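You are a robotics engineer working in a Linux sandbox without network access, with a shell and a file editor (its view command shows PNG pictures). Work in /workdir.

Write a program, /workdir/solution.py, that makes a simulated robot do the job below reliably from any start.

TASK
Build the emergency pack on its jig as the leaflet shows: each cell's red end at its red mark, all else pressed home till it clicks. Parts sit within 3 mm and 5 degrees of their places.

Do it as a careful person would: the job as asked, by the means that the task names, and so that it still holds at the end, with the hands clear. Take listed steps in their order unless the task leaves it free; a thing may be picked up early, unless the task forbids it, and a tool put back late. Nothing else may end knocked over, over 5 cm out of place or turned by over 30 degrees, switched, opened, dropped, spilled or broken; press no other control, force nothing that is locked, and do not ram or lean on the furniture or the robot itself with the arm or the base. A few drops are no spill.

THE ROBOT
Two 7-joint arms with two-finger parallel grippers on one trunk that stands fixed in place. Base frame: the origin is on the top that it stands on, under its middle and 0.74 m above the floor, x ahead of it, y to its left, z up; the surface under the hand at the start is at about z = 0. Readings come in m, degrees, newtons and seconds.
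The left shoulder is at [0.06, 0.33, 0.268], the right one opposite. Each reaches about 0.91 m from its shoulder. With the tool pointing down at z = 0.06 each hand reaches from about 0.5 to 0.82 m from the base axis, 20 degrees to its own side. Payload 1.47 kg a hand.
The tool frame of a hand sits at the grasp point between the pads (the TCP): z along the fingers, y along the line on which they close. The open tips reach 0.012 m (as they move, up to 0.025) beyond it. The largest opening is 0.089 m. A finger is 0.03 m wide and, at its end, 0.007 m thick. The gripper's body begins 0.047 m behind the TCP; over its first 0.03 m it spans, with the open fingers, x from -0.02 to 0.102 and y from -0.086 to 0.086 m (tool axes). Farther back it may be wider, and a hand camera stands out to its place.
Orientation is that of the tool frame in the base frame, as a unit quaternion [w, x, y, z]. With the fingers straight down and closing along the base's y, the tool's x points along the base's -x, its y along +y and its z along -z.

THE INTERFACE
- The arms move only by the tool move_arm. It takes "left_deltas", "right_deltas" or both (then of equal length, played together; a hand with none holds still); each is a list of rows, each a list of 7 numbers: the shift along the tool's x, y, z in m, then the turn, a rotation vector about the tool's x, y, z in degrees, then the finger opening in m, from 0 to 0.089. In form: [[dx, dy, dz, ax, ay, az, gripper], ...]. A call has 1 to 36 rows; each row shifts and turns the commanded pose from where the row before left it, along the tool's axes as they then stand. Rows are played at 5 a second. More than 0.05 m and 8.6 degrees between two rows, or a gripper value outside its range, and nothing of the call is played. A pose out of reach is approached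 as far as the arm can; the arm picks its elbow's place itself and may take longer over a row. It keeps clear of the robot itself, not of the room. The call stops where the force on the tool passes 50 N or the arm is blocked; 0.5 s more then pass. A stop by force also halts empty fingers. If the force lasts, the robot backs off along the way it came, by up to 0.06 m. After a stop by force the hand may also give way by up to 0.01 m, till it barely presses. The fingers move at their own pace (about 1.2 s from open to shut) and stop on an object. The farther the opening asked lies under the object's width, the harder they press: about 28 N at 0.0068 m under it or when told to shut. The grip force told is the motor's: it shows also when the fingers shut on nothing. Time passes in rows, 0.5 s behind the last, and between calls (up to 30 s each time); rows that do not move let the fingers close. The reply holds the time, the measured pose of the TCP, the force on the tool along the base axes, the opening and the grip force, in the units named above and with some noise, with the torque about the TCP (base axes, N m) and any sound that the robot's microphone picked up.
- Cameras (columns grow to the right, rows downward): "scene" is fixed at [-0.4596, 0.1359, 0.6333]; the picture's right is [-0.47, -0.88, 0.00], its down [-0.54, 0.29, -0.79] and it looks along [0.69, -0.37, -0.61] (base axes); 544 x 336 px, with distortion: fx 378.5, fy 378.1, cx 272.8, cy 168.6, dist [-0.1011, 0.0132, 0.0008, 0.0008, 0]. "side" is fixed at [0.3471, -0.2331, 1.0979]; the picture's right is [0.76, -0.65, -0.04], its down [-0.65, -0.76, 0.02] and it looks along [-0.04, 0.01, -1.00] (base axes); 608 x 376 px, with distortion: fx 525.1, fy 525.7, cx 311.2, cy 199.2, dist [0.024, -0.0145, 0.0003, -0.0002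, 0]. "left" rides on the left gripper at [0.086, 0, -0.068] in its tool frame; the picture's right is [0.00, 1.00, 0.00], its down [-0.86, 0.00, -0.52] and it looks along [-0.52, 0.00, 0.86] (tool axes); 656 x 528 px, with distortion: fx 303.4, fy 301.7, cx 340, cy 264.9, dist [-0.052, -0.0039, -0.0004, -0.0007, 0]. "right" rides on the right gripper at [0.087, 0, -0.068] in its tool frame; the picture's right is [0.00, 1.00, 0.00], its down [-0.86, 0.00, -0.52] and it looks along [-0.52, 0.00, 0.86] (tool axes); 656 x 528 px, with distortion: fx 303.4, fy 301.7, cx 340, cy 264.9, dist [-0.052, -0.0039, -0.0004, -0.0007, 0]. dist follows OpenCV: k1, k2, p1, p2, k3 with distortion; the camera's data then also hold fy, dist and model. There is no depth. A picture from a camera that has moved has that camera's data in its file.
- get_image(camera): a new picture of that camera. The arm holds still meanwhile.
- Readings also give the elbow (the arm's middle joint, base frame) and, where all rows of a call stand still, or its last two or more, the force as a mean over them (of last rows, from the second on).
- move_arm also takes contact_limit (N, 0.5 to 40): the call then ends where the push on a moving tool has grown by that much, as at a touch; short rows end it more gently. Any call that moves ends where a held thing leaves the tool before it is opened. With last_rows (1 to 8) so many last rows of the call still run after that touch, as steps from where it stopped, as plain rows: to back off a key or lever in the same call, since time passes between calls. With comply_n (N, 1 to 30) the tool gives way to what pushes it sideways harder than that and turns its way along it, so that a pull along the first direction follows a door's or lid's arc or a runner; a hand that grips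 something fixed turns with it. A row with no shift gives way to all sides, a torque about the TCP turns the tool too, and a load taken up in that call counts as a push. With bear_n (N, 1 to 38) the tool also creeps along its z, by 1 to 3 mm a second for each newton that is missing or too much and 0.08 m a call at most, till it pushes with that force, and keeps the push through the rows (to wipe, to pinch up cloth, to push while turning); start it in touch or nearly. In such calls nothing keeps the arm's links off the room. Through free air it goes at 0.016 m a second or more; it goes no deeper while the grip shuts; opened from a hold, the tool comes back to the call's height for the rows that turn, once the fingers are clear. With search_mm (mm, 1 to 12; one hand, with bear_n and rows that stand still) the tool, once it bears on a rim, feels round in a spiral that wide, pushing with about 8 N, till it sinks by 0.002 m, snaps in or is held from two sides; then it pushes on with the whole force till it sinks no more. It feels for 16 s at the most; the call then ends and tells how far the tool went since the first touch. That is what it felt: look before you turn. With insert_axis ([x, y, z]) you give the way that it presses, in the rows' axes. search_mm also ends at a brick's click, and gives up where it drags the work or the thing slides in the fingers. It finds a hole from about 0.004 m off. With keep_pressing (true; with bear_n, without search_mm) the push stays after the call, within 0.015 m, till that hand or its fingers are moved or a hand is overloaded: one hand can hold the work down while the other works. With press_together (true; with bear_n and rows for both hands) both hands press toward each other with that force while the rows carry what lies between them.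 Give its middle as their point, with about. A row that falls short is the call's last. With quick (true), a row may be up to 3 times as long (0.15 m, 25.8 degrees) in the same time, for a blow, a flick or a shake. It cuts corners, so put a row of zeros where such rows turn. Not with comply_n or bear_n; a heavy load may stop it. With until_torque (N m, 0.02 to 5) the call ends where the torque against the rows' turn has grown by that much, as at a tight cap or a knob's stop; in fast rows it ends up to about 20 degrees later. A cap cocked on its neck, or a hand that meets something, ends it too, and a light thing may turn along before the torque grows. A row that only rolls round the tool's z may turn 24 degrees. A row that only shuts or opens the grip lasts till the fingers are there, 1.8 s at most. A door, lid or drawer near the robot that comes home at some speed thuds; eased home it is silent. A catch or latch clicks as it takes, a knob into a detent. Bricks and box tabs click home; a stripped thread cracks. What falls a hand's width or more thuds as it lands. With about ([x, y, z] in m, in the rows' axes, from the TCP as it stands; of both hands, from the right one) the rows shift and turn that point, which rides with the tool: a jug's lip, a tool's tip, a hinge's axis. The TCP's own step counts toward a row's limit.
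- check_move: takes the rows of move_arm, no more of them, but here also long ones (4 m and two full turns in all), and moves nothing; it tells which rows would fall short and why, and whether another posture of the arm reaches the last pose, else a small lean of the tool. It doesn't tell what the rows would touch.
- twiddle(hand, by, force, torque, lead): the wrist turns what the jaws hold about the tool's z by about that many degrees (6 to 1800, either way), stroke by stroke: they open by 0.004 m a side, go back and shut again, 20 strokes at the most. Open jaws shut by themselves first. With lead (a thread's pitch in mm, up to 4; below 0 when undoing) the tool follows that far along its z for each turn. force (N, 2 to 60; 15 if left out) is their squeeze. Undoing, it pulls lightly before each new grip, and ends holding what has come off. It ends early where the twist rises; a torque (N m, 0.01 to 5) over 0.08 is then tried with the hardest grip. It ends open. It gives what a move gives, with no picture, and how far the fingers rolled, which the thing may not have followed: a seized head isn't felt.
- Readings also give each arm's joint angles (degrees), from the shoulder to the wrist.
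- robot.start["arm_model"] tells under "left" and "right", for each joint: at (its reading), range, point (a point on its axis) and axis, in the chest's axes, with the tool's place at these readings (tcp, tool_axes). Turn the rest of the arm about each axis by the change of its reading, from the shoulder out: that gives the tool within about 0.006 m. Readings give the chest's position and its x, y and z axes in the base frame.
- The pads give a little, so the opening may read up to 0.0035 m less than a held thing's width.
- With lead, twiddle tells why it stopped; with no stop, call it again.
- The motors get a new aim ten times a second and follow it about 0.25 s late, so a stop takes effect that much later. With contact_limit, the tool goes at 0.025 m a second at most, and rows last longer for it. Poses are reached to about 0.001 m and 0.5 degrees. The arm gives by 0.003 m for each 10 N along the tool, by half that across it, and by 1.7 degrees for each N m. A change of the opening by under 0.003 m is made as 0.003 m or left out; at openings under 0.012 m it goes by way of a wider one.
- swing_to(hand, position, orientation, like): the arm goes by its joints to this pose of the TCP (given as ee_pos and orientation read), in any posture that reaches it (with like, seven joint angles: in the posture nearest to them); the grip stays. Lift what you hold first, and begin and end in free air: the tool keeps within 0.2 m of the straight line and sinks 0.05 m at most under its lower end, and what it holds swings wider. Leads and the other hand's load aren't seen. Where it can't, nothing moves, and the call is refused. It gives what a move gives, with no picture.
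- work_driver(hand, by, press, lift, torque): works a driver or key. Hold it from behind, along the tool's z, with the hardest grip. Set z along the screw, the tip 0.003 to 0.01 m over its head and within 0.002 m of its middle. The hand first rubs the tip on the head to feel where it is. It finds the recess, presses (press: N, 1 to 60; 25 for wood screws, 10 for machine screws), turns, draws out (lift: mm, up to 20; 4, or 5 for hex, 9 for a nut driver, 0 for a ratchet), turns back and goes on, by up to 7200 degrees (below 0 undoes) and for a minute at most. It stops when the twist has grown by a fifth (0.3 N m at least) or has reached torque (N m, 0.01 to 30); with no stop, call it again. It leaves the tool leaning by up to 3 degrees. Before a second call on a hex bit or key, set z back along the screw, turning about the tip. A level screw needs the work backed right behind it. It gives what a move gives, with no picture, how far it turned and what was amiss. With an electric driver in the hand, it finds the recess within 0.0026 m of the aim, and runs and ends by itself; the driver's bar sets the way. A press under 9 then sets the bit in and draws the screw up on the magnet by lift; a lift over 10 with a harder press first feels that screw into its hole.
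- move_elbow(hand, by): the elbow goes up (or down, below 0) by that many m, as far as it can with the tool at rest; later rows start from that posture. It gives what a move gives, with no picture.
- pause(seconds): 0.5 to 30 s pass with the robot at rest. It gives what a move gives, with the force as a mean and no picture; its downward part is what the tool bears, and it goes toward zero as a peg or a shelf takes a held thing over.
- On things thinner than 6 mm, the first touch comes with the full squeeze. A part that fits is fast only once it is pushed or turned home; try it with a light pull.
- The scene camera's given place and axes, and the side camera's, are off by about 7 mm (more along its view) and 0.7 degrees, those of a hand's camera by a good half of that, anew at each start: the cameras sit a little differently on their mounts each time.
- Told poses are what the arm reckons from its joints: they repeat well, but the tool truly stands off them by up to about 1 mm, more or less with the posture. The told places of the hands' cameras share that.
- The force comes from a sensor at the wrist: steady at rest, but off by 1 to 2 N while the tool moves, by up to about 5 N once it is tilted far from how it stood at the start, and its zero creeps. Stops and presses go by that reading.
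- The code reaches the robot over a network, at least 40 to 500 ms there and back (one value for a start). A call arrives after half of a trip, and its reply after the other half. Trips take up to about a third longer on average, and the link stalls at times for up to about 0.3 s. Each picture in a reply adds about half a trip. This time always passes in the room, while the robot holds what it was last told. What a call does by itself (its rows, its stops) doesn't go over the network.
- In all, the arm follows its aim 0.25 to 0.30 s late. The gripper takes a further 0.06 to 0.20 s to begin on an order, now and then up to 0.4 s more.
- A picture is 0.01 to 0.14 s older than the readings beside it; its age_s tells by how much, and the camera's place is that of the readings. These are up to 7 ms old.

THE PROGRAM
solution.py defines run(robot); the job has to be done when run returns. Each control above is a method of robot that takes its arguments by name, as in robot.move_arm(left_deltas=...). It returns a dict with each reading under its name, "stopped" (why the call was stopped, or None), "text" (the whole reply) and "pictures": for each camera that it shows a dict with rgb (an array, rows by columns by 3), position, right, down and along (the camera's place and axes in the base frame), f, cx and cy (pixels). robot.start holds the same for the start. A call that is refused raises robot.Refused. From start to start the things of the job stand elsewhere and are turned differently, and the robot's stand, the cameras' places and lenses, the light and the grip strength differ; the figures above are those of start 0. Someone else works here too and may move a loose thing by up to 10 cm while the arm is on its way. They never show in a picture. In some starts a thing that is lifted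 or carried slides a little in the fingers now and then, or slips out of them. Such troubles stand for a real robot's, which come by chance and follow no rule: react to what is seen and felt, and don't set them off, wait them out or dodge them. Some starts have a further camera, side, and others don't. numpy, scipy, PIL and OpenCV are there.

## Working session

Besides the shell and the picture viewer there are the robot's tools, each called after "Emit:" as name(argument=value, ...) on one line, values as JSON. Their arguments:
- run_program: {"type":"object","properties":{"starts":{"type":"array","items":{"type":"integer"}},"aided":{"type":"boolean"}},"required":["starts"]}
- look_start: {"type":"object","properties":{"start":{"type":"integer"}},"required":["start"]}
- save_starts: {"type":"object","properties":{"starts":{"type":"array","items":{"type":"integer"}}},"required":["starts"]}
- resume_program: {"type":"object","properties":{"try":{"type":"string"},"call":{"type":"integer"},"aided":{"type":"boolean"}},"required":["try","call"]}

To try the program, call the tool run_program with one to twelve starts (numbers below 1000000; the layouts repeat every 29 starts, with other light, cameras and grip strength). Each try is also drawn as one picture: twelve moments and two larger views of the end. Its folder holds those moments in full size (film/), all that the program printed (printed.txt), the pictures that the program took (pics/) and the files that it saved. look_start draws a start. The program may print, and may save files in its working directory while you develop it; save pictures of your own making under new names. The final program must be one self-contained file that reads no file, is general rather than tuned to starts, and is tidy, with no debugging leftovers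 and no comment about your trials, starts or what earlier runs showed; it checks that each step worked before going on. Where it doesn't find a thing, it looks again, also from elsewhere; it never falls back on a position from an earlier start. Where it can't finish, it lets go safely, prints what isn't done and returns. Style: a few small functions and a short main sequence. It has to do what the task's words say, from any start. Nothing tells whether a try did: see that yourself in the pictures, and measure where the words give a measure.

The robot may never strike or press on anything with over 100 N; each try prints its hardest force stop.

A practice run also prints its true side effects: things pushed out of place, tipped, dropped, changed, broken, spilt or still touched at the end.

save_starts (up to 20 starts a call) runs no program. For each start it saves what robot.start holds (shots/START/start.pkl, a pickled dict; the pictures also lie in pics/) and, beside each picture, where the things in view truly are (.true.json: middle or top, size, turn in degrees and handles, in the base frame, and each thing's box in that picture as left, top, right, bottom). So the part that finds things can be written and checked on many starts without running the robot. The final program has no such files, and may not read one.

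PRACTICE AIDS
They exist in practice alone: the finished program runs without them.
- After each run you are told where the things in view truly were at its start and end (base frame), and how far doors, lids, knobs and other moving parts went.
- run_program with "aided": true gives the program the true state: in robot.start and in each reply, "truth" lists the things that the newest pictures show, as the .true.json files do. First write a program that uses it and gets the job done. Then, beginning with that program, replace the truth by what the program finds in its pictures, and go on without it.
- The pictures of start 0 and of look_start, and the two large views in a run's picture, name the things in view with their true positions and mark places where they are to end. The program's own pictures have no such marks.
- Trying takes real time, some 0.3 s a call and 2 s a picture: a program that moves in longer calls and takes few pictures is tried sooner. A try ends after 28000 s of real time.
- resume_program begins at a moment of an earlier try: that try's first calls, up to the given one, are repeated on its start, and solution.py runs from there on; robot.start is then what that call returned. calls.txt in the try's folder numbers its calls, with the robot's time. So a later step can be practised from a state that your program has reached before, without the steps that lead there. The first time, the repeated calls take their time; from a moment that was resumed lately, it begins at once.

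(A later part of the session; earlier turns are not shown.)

```bash
cd /workdir && cat src/b3_parts.py src/b4_find.py
```

```text
# ---------------------------------------------------------------- the parts and their places

def resting(shape, *turns):
    """The poses in which a shape lies on the bench after these turns, its middle over the origin."""
    poses = [shift(*-moved(T, shape.middle)) @ T for T in turns]
    return [raised(T, -moved(T, shape.corners)[:, 2].min()) for T in poses]


class Kind:
    """A kind of thing. It is recognised by its mark colour, and looks the same after its twin turns.

    It is held over the point hold (x, y, lowest fingertip height), across width, with the camera facing along
    facing. It first meets its seat entry millimetres above it, and is past all rims below the height inside.
    A push fit clicks, the others drop in. socket is the size of the hole in its bottom.
    """

    def __init__(self, name, mark, pieces, hold=(0, 0, 0), facing=0, width=0, entry=0, clicks=False, twins=(0,),
                 socket=None):
        self.name, self.mark, self.shape, self.socket = name, CODE[mark], Shape(*pieces), socket
        self.hold, self.facing, self.width, self.entry = np.multiply(hold, MM), facing, width * MM, entry * MM
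        self.clicks, self.twins = clicks, [turn(z=angle) for angle in twins]
        self.inside = max(2.2, entry - 1.5 if clicks else .45 * entry) * MM
        self.small = self.shape.size.max() < .025
        falls = [turn(x=90), turn(y=90), turn(x=180)] if self.small else []
        self.rests = resting(self.shape, turn(), *falls)


def brick(name, colour, size, socket, hold, facing, *marks):
    body = box(colour, about(0, size[0]), about(0, size[1]), (0, size[2]), .7)
    return Kind(name, colour, [body, *marks], hold, facing, size[0 if facing else 1], 6.4, True, (0, 180), socket)


def knob(name, colour, stem):
    pieces = [drum(colour, 0, 0, (7.3, 3), (7.9, 3.8), (7.9, 11.7), (5.8, 13.8)), drum(colour, 0, 0, (stem, 0), (stem, 3))]
    return Kind(name, colour, pieces, (0, 0, 4.5), 0, 16, 3.4, True, range(0, 360, 30))


def hood(colour, half, closed):
    """The walls of the lid and of the cover, closed at one end."""
    return [box(colour, (-half, half), (-28.9, 28.9), (27.5, 29.9)),
            box(colour, (closed * (half - 2.5), closed * half), (-28.9, 28.9), (0, 29.9)),
            *[box(colour, (-half, half), (side * 26.5, side * 28.9), (0, 29.9)) for side in (-1, 1)]]


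BAYS = ((34.25, 1), (68.5, -1), (102.75, 1))
JIG = Kind('jig', 'grey', [patch('grey', (-159.5, 159.5), (-49.5, 49.5), 8.7),
                           *[drum('yellow', x, 10, (3, 10), (3, 16.2), (1.2, 19.6)) for x in (-135, 135)]])
JIG.rests = [np.eye(4)]
LEAFLET = Kind('leaflet', 'grey', [patch('white', (-210, 210), (3, 305), 0)])
LEAN = turn(x=60)
CASE = Kind('case', 'red', [
    box('white', (-128, 128), (-29, 29), (0, 3.7)), box('white', (-142, 142), (1, 19), (0, 3.6)),
    *[box('white', (-125, 125), (23 * side, 26 * side), (1, 10.7)) for side in (-1, 1)],
    *[box('white', (122 * side, 125 * side), (-26, 26), (1, 10.7)) for side in (-1, 1)],
    *[box('white', about(x + side, 2.5), (-16, 16), (1, 16)) for x, _ in BAYS for side in (-13.25, 13.25)],
    *[box('white', about(-111, 5.6), about(y, 9.6), (1, 10.3)) for y in (-11.75, 11.75)],
    *[patch('red', about(x, 16), about(14.8 * side, 10.2), 3.7) for x, side in BAYS]], (5, 0, 5), 0, 52, 9.6)
BOARD = Kind('board', 'yellow', [
    box('olive', (-53, 53), (-22, 22), (0, 1.6)),
    patch('orange', about(-42, 15.3), about(11.2, 20.4), 1.6), box('black', about(-42, 5.6), about(11.2, 11), (1, 7.6)),
    patch('lime', about(-42, 15.3), about(-11.2, 20.4), 1.6), box('black', about(-42, 5.6), about(-11.2, 8), (1, 7.6)),
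    patch('blue', about(-5, 18.2), about(10.5, 18.4), 1.6), box('black', about(-5, 9.6), about(10.5, 8.3), (1, 7.6)),
    patch('red', about(-5, 20.2), about(-13, 13.1), 1.6), box('black', about(-5, 11), about(-13, 3.9), (1, 7.6)),
    *[box('yellow', (20, 38), (2.5 * side, 10 * side), (1.6, 18.5), .8) for side in (-1, 1)],
    box('black', (19.8, 38.2), (-3.45, 3.45), (1.6, 18.8)),
    *[drum('black', 46, y, (3.7, 1.6), (3.7, 10.4)) for y in (-4, -14)]], (25, 0, 8), 0, 20, 6.5)
FUSE = brick('fuse', 'red', (19, 11, 16), (11.5, 4.5), (0, 0, 6), 0, patch('white', (-4.5, 4.5), (-1.6, 1.6), 16))
RELAY = brick('relay', 'blue', (17, 16, 16.7), (10, 9), (0, 6, 6), 90, patch('white', (-5.5, 5.5), (-4, 4), 16.7))
GREEN = brick('green terminal', 'lime', (13, 16, 16), (6, 8.5), (0, 2, 6), 90,
              *[spot('metal', 0, y, 2, 16) for y in (-4, 4)])
ORANGE = brick('orange terminal', 'orange', (13, 19, 16), (6, 11.5), (0, 4, 6), 90,
               *[spot('metal', 0, y, 2, 16) for y in (-6, 0, 6)])
CORD = brick('cord grip', 'black', (12, 18, 17), (6, 10), (0, 4, 10), 90)
CELL = Kind('cell', 'yellow', [(colour, points[:, [1, 2, 0]] + (0, 0, 11.5)) for colour, points in (
    drum('yellow', 0, 0, (10.2, -21.2), (11.45, -20), (11.45, 11)), spot('metal', 0, 0, 5, 21.2),
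    drum('red', 0, 0, (11.45, 11), (11.45, 20), (10.2, 21.2)))], (0, 0, 9), 0, 43, 13)
CELL.twins = [shift(z=.0115) @ turn(y=angle) @ shift(z=-.0115) for angle in (0, -15, 15, -30, 30)]
CELL.rests = [raised(CELL.rests[0], 3.5 * MM), CELL.rests[0]]
LID = Kind('lid', 'green', [*hood('white', 96, 1), patch('green', (-10, 90), (-23, 23), 29.9),
                            *[spot(colour, x, 0, 10.5, 29.9) for colour, x in (('red', -70), ('green', -35))],
                            *[spot('white', x, 0, 8.3, 29.95) for x in (-70, -35)]], (5, 0, 10), 0, 58, 7, True)
COVER = Kind('cover', 'yellow', [*hood('grey', 30, -1), ('yellow', np.array([
    (x, y, z) for x, y in ((-14.1, -11.9), (14.1, -11.9), (0, 13.8)) for z in (29.9, 29.95)]))], (0, 0, 10), 0, 58, 7, True)
LENS, BUTTON = knob('lens', 'green', 3.5), knob('button', 'red', 4.5)


Step = collections.namedtuple('Step', 'kind parent seat')


def step(kind, parent, x, y, z, yaw=0):
    return Step(kind, parent, shift(x * MM, y * MM, z * MM) @ turn(z=yaw))


# The leaflet's steps: each part, what it goes on, and where. On the jig, x runs from the terminals to the cells.
STEPS = [step(CASE, JIG, 0, 0, 10), step(BOARD, CASE, -42, 0, 6),
         step(FUSE, BOARD, -5, -13, 1.6), step(RELAY, BOARD, -5, 10.5, 1.6),
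         step(GREEN, BOARD, -42, -11.2, 1.6, 180), step(ORANGE, BOARD, -42, 11.2, 1.6),
         step(CORD, CASE, -111, -11.75, 4, 180), step(CORD, CASE, -111, 11.75, 4),
         *[step(CELL, CASE, x, 0, 3.7, 90 - 90 * side) for x, side in BAYS],
         step(LID, CASE, 32, 0, 3.7), step(COVER, CASE, -98, 0, 3.7),
         step(LENS, LID, -35, 0, 26.5), step(BUTTON, LID, -70, 0, 26.5)]
KINDS = sorted({step.kind.name: step.kind for step in STEPS}.values(), key=lambda kind: -kind.shape.size.max())


class Thing:
    """A thing where it was last seen, from how far, and how well it matched. A stray one may lie on other things."""

    def __init__(self, kind, pose, distance=0., score=1.):
        self.kind, self.pose, self.distance, self.score = kind, pose, distance, score
        self.sure = self.stray = False

    @property
    def middle(self):
        return moved(self.pose, self.kind.shape.middle)

    @property
    def corners(self):
        return moved(self.pose, self.kind.shape.corners)

    @property
    def upright(self):
        return self.pose[2, 2] > .8

    @property
    def merit(self):
        return self.score - self.distance + .3 * self.sure + .3 * (not self.kind.small)

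    def block(self):
        return block(self.pose @ shift(*self.kind.shape.middle), self.kind.shape.size / 2)

    def pieces(self):
        """The thing as obstacles, piece by piece."""
        bounds = [(hull.min_bound, hull.max_bound) for hull in self.kind.shape.hulls]
        return [block(self.pose @ shift(*(low + high) / 2), (high - low) / 2) for low, high in bounds]


# ---------------------------------------------------------------- finding things in a picture

LIKENESS = .75 * (FAMILY[:, None] == FAMILY) + .25 * np.eye(len(COLOURS))
LIKENESS[CODE['white'], CODE['grey']] = 1
LIKENESS[[CODE['grey'], CODE['white'], CODE['black']], [CODE['black'], CODE['black'], CODE['grey']]] = .5
LIKENESS[CODE['metal'], [CODE[name] for name in ('grey', 'bench', 'wall', 'black')]] = 1
LIKENESS[:, CODE['hidden']] = .45


def agreement(picture, kind, poses):
    """How well the colours on and around a thing at each of the poses agree with the picture, from 0 to 1."""
    shape, local = kind.shape, inverse(picture.camera) @ np.reshape(poses, (-1, 4, 4))
    points, areas, colours = shape.skin
    ring = shape.frame(2.5 * MM + .015 * shape.size.max())
    R, t = local[:, :3, :3], local[:, None, :3, 3]
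    seen = picture.colour_at(picture.pixels(np.r_[points, ring] @ R.transpose(0, 2, 1) + t))
    eye = -t @ R
    weight = np.maximum(((eye - points) * areas).sum(2), 0)
    groups = colours[:, None] == np.unique(colours)
    shares = weight @ groups + 1e-9
    matches = (weight * LIKENESS[colours, seen[:, :len(points)]]) @ groups / shares
    shares = np.sqrt(shares / shares.sum(1, keepdims=True))
    around = np.full(len(COLOURS), .1)
    around[[CODE[name] for name in ('bench', 'wall', 'hidden', 'black')]] = 1, .7, .6, .5 + .5 * (kind is CELL)
    around[FAMILY == FAMILY[kind.mark]] = 0
    free = ~crosses(eye, ring - eye, shape.low - MM, shape.high + MM)
    clear = (free * around[seen[:, len(points):]]).sum(1) / (free.sum(1) + 1e-9)
    return np.exp((shares * np.log(matches + .03)).sum(1) / shares.sum(1)) * clear


def planar(x, y, yaw):
    """Poses along the bench, for many places at once."""
    x, y, yaw = np.broadcast_arrays(x, y, np.radians(yaw))
    T = np.tile(np.eye(4), (yaw.size, 1, 1))
    T[:, 0, 3], T[:, 1, 3], T[:, 1, 0], T[:, 0, 0] = x.ravel(), y.ravel(), np.sin(yaw).ravel(), np.cos(yaw).ravel()
    T[:, 0, 1], T[:, 1, 1] = -T[:, 1, 0], T[:, 0, 0]
    return T


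def climb(rate, poses, spread, rounds=4):
    """The best pose near the given ones, by scattering ever closer around those that rate highest."""
    random = np.random.default_rng(0)
    for narrowing in .6 ** np.arange(rounds):
        best = np.repeat(poses[np.argsort(-rate(poses))[:4]], 12, 0)
        steps = random.normal(0, narrowing, (3, len(best))) * (np.arange(len(best)) % 12 > 0)
        poses = best @ planar(steps[0] * spread, steps[1] * spread / 2, steps[2] * 6)
    rates = rate(poses)
    return poses[rates.argmax()], rates.max()


def match(picture, kind, rest, pixel):
    """The thing of this kind that agrees best with the picture, given that a mark of it shows at the pixel."""
    shape, poses = kind.shape, []
    yaws = np.arange(0, 360, 15 if kind.small else 6)
    for hull in itertools.compress(shape.hulls[:1] if kind.small else shape.hulls, shape.colours == kind.mark):
        mark = moved(rest, hull.points.mean(0))
        poses.append(planar(*picture.ground(pixel, mark[2])[0, :2], yaws) @ shift(-mark[0], -mark[1]))
    pose, score = climb(lambda poses: agreement(picture, kind, poses @ rest), np.concatenate(poses),
                        .08 * shape.size.max(), 2 if kind.small else 5)
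    return Thing(kind, pose @ rest, np.linalg.norm(pose[:3, 3] - picture.eye), score)


def shows(picture, thing, pixel, margin=3 * MM):
    """Whether the pixel lies on a thing."""
    local, shape = inverse(thing.pose) @ picture.camera, thing.kind.shape
    return crosses(local[:3, 3], picture.rays(pixel)[0] @ local[:3, :3].T, shape.low - margin, shape.high + margin)


def candidates(picture, kind, taken):
    """The things of one kind that the patches of its mark colour may belong to, outside the things taken."""
    marked = max(hull.area for hull in itertools.compress(kind.shape.hulls, kind.shape.colours == kind.mark))
    for pixel, area in picture.blobs(FAMILY[kind.mark]):
        if .04 * marked < area < marked and not any(shows(picture, thing, pixel) for thing in taken):
            things = [match(picture, kind, rest, pixel) for rest in kind.rests[:3]]
            for thing in things:
                if thing.score > .3 and not kind.small:
                    thing.pose, support = settle(thing, [picture], (16, 8, 4, 2), (8, 8, 0, 0, 0, 8))
                    thing.score = (agreement(picture, kind, thing.pose)[0] + support) / 2
            thing = max(things, key=lambda thing: thing.score + .04 * (thing is things[0]))
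            if thing.score > .5:
                yield thing


def detect(picture, kinds, known):
    """The things of these kinds that a picture shows beside the known ones; the large ones are found first."""
    found = list(known)
    for small in (False, True):
        things = [thing for kind in kinds if kind.small == small for thing in candidates(picture, kind, found)]
        for thing in sorted(things, key=lambda thing: -thing.score):
            if not any(overlap(thing, other) for other in found):
                found.append(thing)
    return found[len(known):]


def overlap(a, b):
    """Whether two things would take up the same room."""
    return any((abs(moved(inverse(p.pose), q.middle) - p.kind.shape.middle) < p.kind.shape.size / 2 + 5 * MM).all()
               for p, q in ((a, b), (b, a)))


def socket_evidence(thing, picture):
    """Up to 1 where a picture shows the socket of a brick as expected, down to -1 where it should and does not."""
    if thing.kind.socket is None:
        return 0.
    sight = moved(inverse(thing.pose), picture.eye)
    facing = np.clip((-sight[2] / np.linalg.norm(sight) - .15) / .2, 0, 1)
    grid = np.array([(x, y, 0) for x in (-1, -.5, 0, .5, 1) for y in (-1, -.5, 0, .5, 1)])
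    hole, face = np.multiply((*thing.kind.socket, 0), MM / 2), thing.kind.shape.size / 2
    points = np.stack([grid * hole * .6, grid / np.maximum(abs(grid).max(1), .1)[:, None] * (hole + face) / 2])
    pixels = picture.project(moved(thing.pose, points))
    if (picture.colour_at(pixels) == CODE['hidden']).any():
        return 0.
    inner, rim = sample(picture.rgb, pixels).max(2).astype(float)
    return facing * np.clip((.84 - np.percentile(inner, 75) / (np.percentile(rim, 40) + 1)) / .1, -1, 1)


def identify(kinds, pictures, middle, expected):
    """The ways in which a small thing near a point may lie, the likeliest first, without repeats."""
    first, guesses = pictures[0], []
    for kind in kinds:
        for rest in kind.rests:
            start = match(first, kind, rest, first.project(middle))
            for yaw in (0, 90, 180, 270):
                thing = Thing(kind, spun(start.pose, start.middle, yaw=yaw))
                if not any(alike(thing, other) for other in guesses):
                    thing.pose, support = settle(thing, pictures, (10, 5, 3, 2))
                    thing.score = support + np.mean([agreement(picture, kind, thing.pose) for picture in pictures])
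                    evidence = [socket_evidence(thing, picture) for picture in pictures]
                    thing.score += .3 * max(evidence, key=abs) + .25 * min(0, thing.pose[2, 2])
                    thing.score += .2 * (expected.sure and alike(thing, expected))
                    guesses.append(thing)
    guesses.sort(key=lambda thing: -thing.score)
    return [thing for i, thing in enumerate(guesses) if not any(alike(thing, other) for other in guesses[:i])]


def novelty(picture, kind, poses):
    """How much better a thing at each of the poses explains a picture than the known things do without it."""
    points, areas, colours = kind.shape.skin
    sizes = np.linalg.norm(areas, axis=1)
    stress = 1 / np.sqrt((colours[:, None] == colours) @ sizes)  # small marks count for more than their area
    local = inverse(picture.camera) @ np.reshape(poses, (-1, 4, 4))
    R, t = local[:, :3, :3], local[:, None, :3, 3]
    placed = points @ R.transpose(0, 2, 1) + t
    pixels = picture.pixels(placed)
    depth, explained = np.moveaxis(sample(picture.backdrop, pixels), -1, 0)
    gain = np.where(placed[..., 2] < depth + MM, LIKENESS[colours, picture.colour_at(pixels)] - .8 * explained - .1, 0)
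    weight = np.maximum((-t @ R)[:, 0] @ areas.T, 0) / np.linalg.norm(t, axis=2)
    return 4 * (weight * gain) @ stress / (sizes @ stress)


def proposals(picture, kind, random, count=1200):
    """Random poses that have a mark of the thing where the picture shows that colour unexpectedly."""
    depth, explained = np.moveaxis(picture.backdrop, -1, 0)
    mask = (FAMILY[picture.classes] == FAMILY[kind.mark]) & (LIKENESS[kind.mark, picture.classes] > explained)
    rows, columns = np.nonzero(cv2.erode(mask.astype(np.uint8), np.ones((3, 3))))
    if not len(rows):
        return np.zeros((0, 4, 4))
    chosen, (points, _, colours) = random.integers(len(rows), size=count), kind.shape.skin
    nearer = depth[rows[chosen], columns[chosen]] - random.uniform(0, .012 + 1.4 * kind.shape.size[2], count)
    marks = moved(picture.camera, picture.rays(np.c_[columns, rows][chosen]) * nearer[:, None])
    poses = planar(0, 0, random.uniform(0, 360, count))
    tilts = random.normal(0, 120 if kind.shape.size.max() < .05 else 1 / kind.shape.size[[1, 0, 2]] ** .8, (count, 3))
    poses[:, :3, :3] = poses[:, :3, :3] @ Rotation.from_rotvec(tilts, degrees=True).as_matrix()
    poses[:, :3, 3] = marks - (poses[:, :3, :3] @ random.choice(points[colours == kind.mark], count)[..., None])[..., 0]
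    return poses


def tumble(rate, poses, shape, random):
    """The poses that rate highest, each improved by ever smaller random shifts and turns."""
    poses = poses[np.argsort(-rate(poses))[:40]]
    for narrowing in .8 ** np.arange(14):
        steps = np.tile(np.eye(4), (20, 1, 1))
        levers = np.linalg.norm(shape.size * (1 - np.eye(3)), axis=1) / 2
        stride = narrowing * (2 * MM + .03 * shape.size.max())
        steps[1:, :3, :3] = Rotation.from_rotvec(random.normal(0, 1.5 * stride / levers, (19, 3))).as_matrix()
        steps[1:, :3, 3] = random.normal(0, stride, (19, 3))
        tried = poses[:, None] @ shift(*shape.middle) @ steps @ shift(*-shape.middle)
        rates = rate(tried).reshape(-1, 20)
        poses = tried[np.arange(len(tried)), rates.argmax(1)][np.argsort(-rates.max(1))[:max(6, int(.85 * len(tried)))]]
    return poses


def locate(kind, pictures, seat):
    """A thing that may lie anyhow on the known ones, perhaps on its seat; None if the pictures do not show it."""
    random, guesses = np.random.default_rng(0), []

    def rate(poses):
        return np.mean([novelty(picture, kind, poses) for picture in pictures], 0)

    straight = [raised(seat, height) for height in np.linspace(0, kind.entry, 3)]
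    anyhow = np.concatenate([straight, *[proposals(picture, kind, random) for picture in pictures]])
    for index, pose in enumerate([*straight, *tumble(rate, anyhow, kind.shape, random)]):
        thing = Thing(kind, pose)
        thing.sure, tilt = index < len(straight), 2 if index < len(straight) else 8
        thing.pose, support = settle(thing, pictures, (8, 5, 3, 2), (2, 2, 2, tilt, tilt, tilt))
        thing.sure &= gap(thing.pose, seat)[1] < 20
        gain = rate(thing.pose)[0]
        thing.score = gain + support / 2 + .12 * thing.sure + .03 * thing.pose[2, 2]
        log('  stray', index, thing.middle * 1e3, rotation_vector(inverse(seat) @ thing.pose), gain, support)  #dev
        if gain > (.3 if kind.small else .07) and support > .3 and gain + support > .6 and thing.middle[2] > 2 * MM:
            guesses.append(thing)
    thing = max(guesses, key=lambda thing: thing.score, default=None)
    if thing and kind is CELL:
        roll = np.degrees(np.arctan2(thing.pose[2, 0], thing.pose[2, 2]))
        thing.pose = thing.pose @ shift(*kind.shape.middle) @ turn(y=roll) @ shift(*-kind.shape.middle)
    log_located(thing, seat)  #dev
    return thing


def alike(a, b):
    return a.kind is b.kind and any(gap(a.pose @ twin, b.pose)[1] < 20 for twin in a.kind.twins)
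```

```bash
cd /workdir && cat src/c_kin.py src/d_arm.py
```

```text
# ---------------------------------------------------------------- kinematics and clearance

class Chain:
    """The kinematics of one arm, for many postures at once."""

    def __init__(self, model, chest):
        self.at, self.limits = np.radians(model['at']), np.radians(model['range'])
        self.points = np.array(model['point']) + chest
        self.axes = np.array(model['axis']) / np.linalg.norm(model['axis'], axis=1)[:, None]
        self.skews = np.array([np.cross(np.eye(3), a) for a in self.axes])
        self.tcp = np.array(model['tcp']) + chest
        self.tool = Rotation.from_matrix(np.transpose(model['tool_axes'])).as_matrix()
        self.foot, self.sense = self.points[0, :2], np.sign(self.axes[0, 2])

    def forward(self, q):
        """Tool poses, joint places and joint axes."""
        angles = np.atleast_2d(q) - self.at
        R, t, places, axes = np.eye(3), np.zeros((len(angles), 3)), [], []
        for a, point, axis, K in zip(angles.T[..., None, None], self.points, self.axes, self.skews):
            places.append(R @ point + t)
            R = R @ (np.eye(3) + np.sin(a) * K + (1 - np.cos(a)) * (K @ K))
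            axes.append(R @ axis)
            t = places[-1] - R @ point
        T = np.tile(np.eye(4), (len(angles), 1, 1))
        T[:, :3, :3], T[:, :3, 3] = R @ self.tool, R @ self.tcp + t
        return T, np.stack(places, 1), np.stack(axes, 1)

    def plain_posture(self, T):
        """A first guess for each pose, with the elbow up."""
        azimuth = np.arctan2(*(T[:, :2, 3] - .25 * T[:, :2, 2] - self.foot).T[::-1])
        roll = (np.arctan2(-T[:, 0, 1], T[:, 1, 1]) - azimuth) % (2 * np.pi) - np.pi
        q = np.tile(np.radians([0, 10, 0, 120, 0, 50, 0]), (len(T), 1))
        q[:, 0], q[:, 6] = self.sense * azimuth, -self.sense * roll
        return q

    def solve(self, T, near=None):
        """Joint angles for the poses T, and which of them are reached."""
        T = np.reshape(T, (-1, 4, 4))
        q = self.plain_posture(T) if near is None else np.zeros((len(T), 7)) + near
        for step in range(40 if near is None else 14):
            now, places, axes = self.forward(q)
            twist = Rotation.from_matrix(T[:, :3, :3] @ now[:, :3, :3].transpose(0, 2, 1)).as_rotvec()
            error = np.c_[T[:, :3, 3] - now[:, :3, 3], .2 * twist]
            J = np.concatenate([np.cross(axes, now[:, None, :3, 3] - places), .2 * axes], 2)
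            weight, aim = np.zeros_like(q), np.clip(q, -2.5, 2.5)
            if near is None and step < 32:
                weight[:, 2], aim[:, 2], weight[:, 6] = 1e-5, 0, 1e-4 * (abs(q[:, 6]) > 2.5)
            H = J @ J.transpose(0, 2, 1) + np.eye(7) * (weight[:, None] + (1e-3 if step < 6 else 3e-5))
            dq = np.linalg.solve(H, J @ error[..., None] + (weight * (aim - q))[..., None])[..., 0]
            dq /= np.maximum(1, abs(dq).max(1) / .3)[:, None]
            q = np.clip(q + dq, self.limits[:, 0] + .05, self.limits[:, 1] - .05)
        return q, np.linalg.norm(error, axis=1) < 3e-4

    def strain(self, q):
        """How awkward postures are: joints near their ends, a twisted or straight elbow, a reach behind the pole."""
        room = np.minimum(q - self.limits[:, 0], self.limits[:, 1] - q)
        wanted = np.radians([20, 20, 20, 12, 20, 20, 40])
        return (3 * (np.maximum(0, 1 - room / wanted) ** 2).sum(1) + q[:, 2] ** 2 + 2 * np.maximum(0, .8 - q[:, 3])
                + 4 * np.maximum(0, q[:, 0] - 1.7))


def tip_reach(opening):
    """How far the fingertips stand beyond the TCP at an opening."""
    return np.sqrt(.05 ** 2 - (opening / 2 - .011) ** 2) - .0253


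def hand_balls(opening):
    """The hand as balls (x, y, z, radius) in the tool frame."""
    half, tip = opening / 2 / MM, tip_reach(opening) / MM
    side = [(x, half + y, tip - z, 0) for x in (-15, 15) for y in (0, 6.5) for z in (0, 28)]
    side += [(x, half + 3.25, tip - 3.25, 3.25) for x in np.linspace(-11.75, 11.75, 6)]
    side += [(x, half + 3.25, tip - z, 3.25) for x in (-11.75, 11.75) for z in (8, 13, 18, 23)]
    side += [(x, half + 8, tip - z, 4) for x in (-5, 5) for z in (10, 17, 24)]
    side += [(0, half + 9, tip - 46, 15), (0, half + 24, tip - 60, 14), (0, 41 + .72 * half, -42 - .55 * half, 15),
             (0, 30, -66, 28), (0, 22, -100, 34), (-44, 7, -90, 17), (-44, 7, -107, 17)]
    middle = [(0, 0, -66, 27), (0, 0, -135, 44), (0, 10, -170, 47), (0, 0, -215, 44), (0, 0, -255, 44),
              (95, 0, -81, 20), (72, 0, -99, 10), (52, 0, -112, 10)]
    return np.array(side + [(x, -y, z, r) for x, y, z, r in side] + middle) * MM


@functools.cache
def hand_kind(millimetres):
    """The hand as its camera sees it: the pads exactly, the rest generously."""
    half, tip = millimetres / 2, tip_reach(millimetres * MM) / MM
    pad = [(x * side, half + y, tip - z) for side in (-1, 1) for y in (0, 6.5) for x, z in ((13, 0), (15, 2), (15, 39))]
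    links = [(x * side, y, z) for side in (-1, 1) for x, y, z in (
        (9, half + 5, tip - 6), (9, half + 13, tip - 6), (17, half + 1, tip - 36), (17, half + 24, tip - 36),
        (17, half - 8, tip - 55), (22, 0, -50), (22, 62 + .72 * half, -45))]
    pieces = [(colour, np.multiply(points, (1, side, 1))) for colour, points in (('black', pad), ('hidden', links))
              for side in (-1, 1)]
    return Kind('hand', 'black', [box('hidden', (-30, 34), (-70, 70), (-130, -44)), *pieces])


def arm_balls(places, axes):
    """The arm as balls, from its joint places and axes: (postures, balls, 4). The first five are its upper part."""
    shoulder, elbow, wrist = places[:, 1], places[:, 3], places[:, 5]
    upper, fore = places[:, 2] - shoulder, axes[:, 4] * ((elbow - wrist) * axes[:, 4]).sum(1, keepdims=True)
    aside = axes * np.sign(axes[0, 0, 2])  # the arms are mirror images of each other
    centres = [shoulder + s * upper + out * aside[:, 1] for s, out in ((0, .065), (.3, .06), (.3, 0), (.55, 0), (.8, 0))]
    centres += [elbow - out * aside[:, 3] for out in (0, .065)]
    centres += [wrist + s * fore - out * aside[:, 3] for s, out in ((.9, .065), (.85, 0), (.68, 0), (.51, 0))]
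    centres += [wrist + s * fore - out * aside[:, 5] for s, out in ((.34, .015), (.17, .045), (0, .045), (0, 0))]
    return np.pad(np.stack(centres, 1), ((0, 0), (0, 0), (0, 1)), constant_values=.056)


Block = collections.namedtuple('Block', 'into half rounding middle extent')


def block(T, half, rounding=0.):
    """An obstacle: a box of these half sizes at T, grown by a radius."""
    return Block(inverse(T), np.array(half, float), rounding, T[:3, 3], abs(T[:3, :3]) @ half + rounding)


TOP = block(shift(z=-1), (5, 5, 1))
CLUTTER = block(shift(z=-.975), (5, 5, 1))  # the layer in which a part may lie unseen


def balls_at(points):
    """Points as single balls without a radius."""
    return np.pad(np.reshape(points, (-1, 1, 3)), ((0, 0), (0, 0), (0, 1)))


def clearance(balls, blocks, ample=.04):
    """The least distance between the balls of each posture and the obstacles, as far as it is under ample."""
    least = np.full(len(balls), ample)
    low, high = (balls[..., :3] - balls[..., 3:]).min(1) - ample, (balls[..., :3] + balls[..., 3:]).max(1) + ample
    for into, half, rounding, middle, extent in blocks:
        near = ((low < middle + extent) & (high > middle - extent)).all(1)
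        if near.any():
            d = abs(moved(into, balls[near, :, :3])) - half
            distance = np.linalg.norm(np.maximum(d, 0), axis=2) + np.minimum(d.max(2), 0)
            least[near] = np.minimum(least[near], (distance - balls[near, :, 3]).min(1) - rounding)
    return least


def blocked(eye, rays, blocks):
    """Which unit rays from a point meet an obstacle."""
    met = np.zeros(len(rays), bool)
    for into, half, rounding, *_ in blocks:
        start, ways = moved(into, eye), rays @ into[:3, :3].T
        if half[:2].any():
            met |= crosses(start, ways, -half - .006, half + .006)
        else:
            passing = start[2] - ways[:, 2] * (ways[:, :2] @ start[:2]) / (1.000001 - ways[:, 2] ** 2)
            toward = np.clip(passing, -half[2], half[2])[:, None] * (0, 0, 1) - start
            met |= (ways * toward).sum(1) > np.sqrt(np.maximum((toward ** 2).sum(1) - (.85 * rounding) ** 2, 0))
    return met


def stand_blocks(feet):
    """The robot's fixed pieces: the camera pole and the feet of the arms."""
    blocks = [block(shift(z=.02), (0, 0, .02), .057), block(shift(-.02, 0, .1), (.085, .018, .005), .009),
              block(shift(-.077, 0, .1), (0, 0, 0), .043), block(shift(-.08, 0, .41) @ turn(y=-14), (0, 0, .32), .022)]
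    for x, y in feet:
        blocks += [block(shift(x, y, .14), (0, 0, .14), .063), block(shift(x - .07, y, .04), (.02, .015, .01), .015)]
    return blocks


# ---------------------------------------------------------------- the arms

OPEN = .089
SLACK = .012  # how much wider than a part the fingers are opened


class Arm:
    """One arm with its gripper and camera. While it holds a thing, held is that thing's pose in the tool frame."""

    def __init__(self, robot, name, bench):
        self.robot, self.name, self.bench = robot, name, bench
        self.chain = Chain(robot.start['arm_model'][name], np.array(robot.start['chest position']))
        self.opening, self.rest, self.correction = OPEN, None, np.eye(4)
        self.load = self.held = self.holding = None
        self.trail, self.refused = [], []
        self.read(robot.start)
        self.aim = self.pose
        self.mount = inverse(self.pose) @ Picture(robot.start['pictures'][name]).told

    def read(self, reply):
        w, x, y, z = reply[self.name + '_orientation']
        self.pose = shift(*reply[self.name + '_ee_pos'])
        self.pose[:3, :3] = Rotation.from_quat([x, y, z, w]).as_matrix()
        self.q = np.radians(reply[self.name + '_joint angles'])
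        self.width, self.squeeze = reply[self.name + '_opening'], reply[self.name + '_grasp_force']
        self.force = np.array(reply[self.name + '_ft_force'])  #dev
        self.bench.clicked |= any(sound in str(reply.get('heard')) for sound in ('snap', 'click'))
        return reply

    def check_load(self):
        if self.load and (self.width < self.holding[0] - 4 * MM or self.squeeze < .2 * self.holding[1]):
            thing, self.load = self.load, None
            thing.pose, thing.stray = self.pose @ self.held, True
            thing.pose[2, 3] = .01
            self.bench.loose.append(thing)
            raise Trouble(f'the {thing.kind.name} slipped out of the fingers')

    def above(self, tool):
        return self.pose[2, 3] - tool[2, 3]

    @property
    def other(self):
        return next(arm for arm in self.bench.arms if arm is not self)

    @property
    def parked(self):
        return abs(self.q - self.rest).max() < .3

    def picture(self):
        picture = Picture(self.robot.get_image(camera=self.name)['pictures'][self.name], self.correction)
        self.pose = picture.told @ inverse(self.mount)
        self.bench.dress(picture, self)
        log_picture(self, picture)  #dev
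        return picture

    def balls(self, q, opening, points=np.zeros((0, 3))):
        """The hand, with further points in its frame, and the links as balls in the base frame, for each posture."""
        T, places, axes = self.chain.forward(q)
        hand = np.r_[hand_balls(opening), np.c_[points, np.zeros(len(points))]]
        centres = hand[:, :3] @ T[:, :3, :3].transpose(0, 2, 1) + T[:, None, :3, 3]
        hand = np.concatenate([centres, np.broadcast_to(hand[:, 3:], centres.shape[:2] + (1,))], 2)
        return hand, arm_balls(places, axes)

    def blocks(self, q):
        """The arm in a posture as obstacles."""
        balls = np.concatenate(self.balls(q, self.opening), 1)[0]
        return [block(shift(*ball[:3]), (0, 0, 0), ball[3] + .022) for ball in balls if ball[3] > .014]

    def room(self, q, blocks, opening, points=np.zeros((0, 3))):
        """The clearance of postures from obstacles and from the arm's own upper part; links need less than the hand."""
        hand, links = self.balls(q, opening, points)
        own = np.linalg.norm(hand[:, :, None, :3] - links[:, None, :5, :3], axis=3) - hand[:, :, 3:] - .05
        return np.min([own.min((1, 2)), clearance(hand, blocks), 2.5 * clearance(links[:, 4:], blocks, .016)], 0)

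    def costs(self, poses, opening, things, lift=0., margin=0.):
        """Postures this high over tool poses, and how awkward each pose is: infinitely, if it cannot be taken.

        After failures the costs are shuffled a little, so that the next attempt goes another way.
        """
        low, ok = self.chain.solve(poses)
        q, cost = low.copy(), np.full(len(low), np.inf)
        if lift and ok.any():
            q[ok], ok[ok.copy()] = self.chain.solve(raised(np.asarray(poses)[ok], lift), low[ok])
        if ok.any():
            blocks = self.bench.fixed + self.other.blocks(self.other.rest)
            fixed = np.min([self.room(each[ok], blocks, opening) for each in ([low, q] if lift else [q])], 0)
            pieces = [piece for thing in things for piece in thing.pieces()]
            near = np.min([self.room(low[ok], pieces, width) for width in (opening, max(0, opening - SLACK))], 0)
            tight = 1.5 * np.maximum(0, 1 - fixed / .04) ** 2 + 2.5 * np.maximum(0, 1 - near / .005) ** 2
            free = (fixed > .006) & (np.minimum(near, self.room(low[ok], [TOP], opening)) > margin)
            cost[ok] = np.where(free, self.chain.strain(low[ok]) + tight, np.inf)
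        for posture in self.refused:
            cost += 5 * (abs(q - posture)[:, :6].max(1) < .2)
        luck = np.random.default_rng(self.bench.failures).random(len(q)) * min(self.bench.failures, 3) / 2
        return q, cost + luck + .3 * self.parked

    def waypoints(self, ends):
        """Postures for a swing to go by: with the hand drawn back from either end, then folded ones at random."""
        for q, T in zip(ends, self.chain.forward(ends)[0]):
            outward = np.r_[T[:2, 3] - self.chain.foot, .1]
            ways = np.array([(0, 0, 1), -T[:3, 2], outward / np.linalg.norm(outward)])
            postures, ok = self.chain.solve([shift(*way * far) @ T for far in (.05, .12) for way in ways], q)
            yield from postures[ok]
        random = np.random.default_rng(self.bench.failures)
        for spread in np.linspace(0, 1, 100):
            q = ends[0] + (ends[1] - ends[0]) * random.choice([0, 1, random.random()], 7)
            shoulder, elbow = np.radians([-15, 125]) + spread * random.uniform(-.6, .6, 2)
            yield np.array([np.clip(q[0] + q[2] + spread * random.uniform(-.9, .9), -3, 3), shoulder, 0, elbow, 0,
                            np.pi - elbow - shoulder, q[6]])

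    def route(self, goal):
        """Postures that lead to the goal posture through free air, if need be back the way the arm came; or None."""
        return self.search(goal, []) or self.trail and self.search(goal, self.trail[:-13:-1]) or None

    def search(self, goal, back):
        """Grows paths from the goal and from here, given the postures of a way back, until two of them meet."""
        blocks = [CLUTTER, *self.bench.fixed, *self.other.blocks(self.other.q), *[t.block() for t in self.bench.things]]
        points = moved(self.held, self.load.kind.shape.frame(count=7)) if self.load else np.zeros((0, 3))
        ends = np.array([self.q, goal])
        least = self.room(ends, blocks, self.opening, points) - .003

        def advance(a, b):
            q = np.linspace(a, b, int(abs(b - a).max() / .06) + 2)
            wanted = np.minimum(.025, (least + .015 * abs(q[:, None] - ends).max(2)).min(1))
            free = self.room(q, blocks, self.opening, points) > wanted
            return b if free.all() else q[max(0, free.argmin() - 3)]

        def grow(tree, q):
            path = min(tree, key=lambda path: np.linalg.norm((path[-1] - q)[:6]) + .05 * len(path))
            path = [*path, advance(path[-1], q)]
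            if abs(path[-1] - path[-2]).max() > .05:
                tree.append(path)
            return path

        def shortened(path):
            skip = next((i for i in range(len(path) - 1, 1, -1) if advance(path[0], path[i]) is path[i]), 1)
            return [path[skip], *shortened(path[skip:])] if len(path) > 1 else []

        trees = [[ends[0], *back[:count]] for count in range(len(back) + 1)], [[ends[1]]]
        for q in itertools.chain([goal], self.waypoints(ends)):
            for side in (1, -1):
                path = grow(trees[::side][0], q)
                rest = grow(trees[::side][1], path[-1])
                if rest[-1] is path[-1]:
                    return shortened((path + rest[-2::-1])[::side])
        return None

    def swing(self, goal):
        """Goes by the joints to a posture, once the other arm is out of the way."""
        if goal is not self.rest:
            self.other.park()
        path = self.route(goal)
        if path is None:
            raise Trouble(f'the {self.name} arm has no free way')
        for station in path:
            self.trail.append(self.q)
            for q in np.linspace(self.q, station, int(abs(station - self.q)[0] / 1.1) + 2)[1:]:
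                if abs(q - self.q).max() > .002:
                    self.swing_once(q)

    def swing_once(self, q):
        T = self.chain.forward(q)[0][0]
        x, y, z, w = Rotation.from_matrix(T[:3, :3]).as_quat().tolist()
        try:
            reply = self.read(self.robot.swing_to(hand=self.name, position=T[:3, 3].tolist(), orientation=[w, x, y, z],
                                                  like=np.degrees(q).tolist()))
        except self.robot.Refused as refusal:
            log('REFUSED', refusal, np.degrees(self.q), np.degrees(q))  #dev
            if abs(q - self.q).max() < .25:
                self.refused.append(q)
                raise Trouble(f'the {self.name} arm was refused: {refusal}')
            self.swing_once((self.q + q) / 2)
            return self.swing_once(q)
        self.aim = self.pose if reply['stopped'] else T
        log_swing(self, q, reply)  #dev
        self.check_load()
        if reply['stopped']:
            raise Trouble(f'the {self.name} arm was stopped: {reply["stopped"]}')

    def park(self):
        if not self.parked:
            self.swing(self.rest)

    def play(self, rows, **options):
        reply = self.read(self.robot.move_arm(**{self.name + '_deltas': rows}, **options))
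        for row in rows:
            self.aim = self.aim @ shift(*row[:3]) @ turn(*row[3:6])
        log_move(self, rows, options, reply)  #dev
        if reply['stopped'] or 'bear_n' in options:
            self.aim = self.pose
        self.check_load()
        return reply

    def line(self, goal, step=.015, **options):
        """Goes straight to a pose, in rows of about this length."""
        far, angle = gap(self.aim, goal)
        count = min(36, int(max(far / step, angle / 4)) + 1)
        twist = rotation_vector(inverse(self.aim) @ goal) / count
        way = (goal[:3, 3] - self.aim[:3, 3]) / count
        return self.play([[*((self.aim @ turn(*twist * i))[:3, :3].T @ way).tolist(), *twist.tolist(), self.opening]
                          for i in range(count)], **options)

    def rise(self, height, **options):
        return self.line(raised(self.aim, height), **options)

    def stay(self, rows=1, **options):
        return self.play([[0, 0, 0, 0, 0, 0, self.opening]] * rows, **options)

    def bear(self, force, rows=8, **options):
        """Presses straight down with a force, giving way sideways."""
        axis = -self.pose[2, :3]
        return self.play([[*(axis * .05 * MM).tolist(), 0, 0, 0, self.opening]] * rows, bear_n=force, comply_n=2,
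                         insert_axis=axis.tolist(), **options)

    def grip(self, opening):
        if opening != self.opening:
            self.opening = float(opening)
            self.stay()
```

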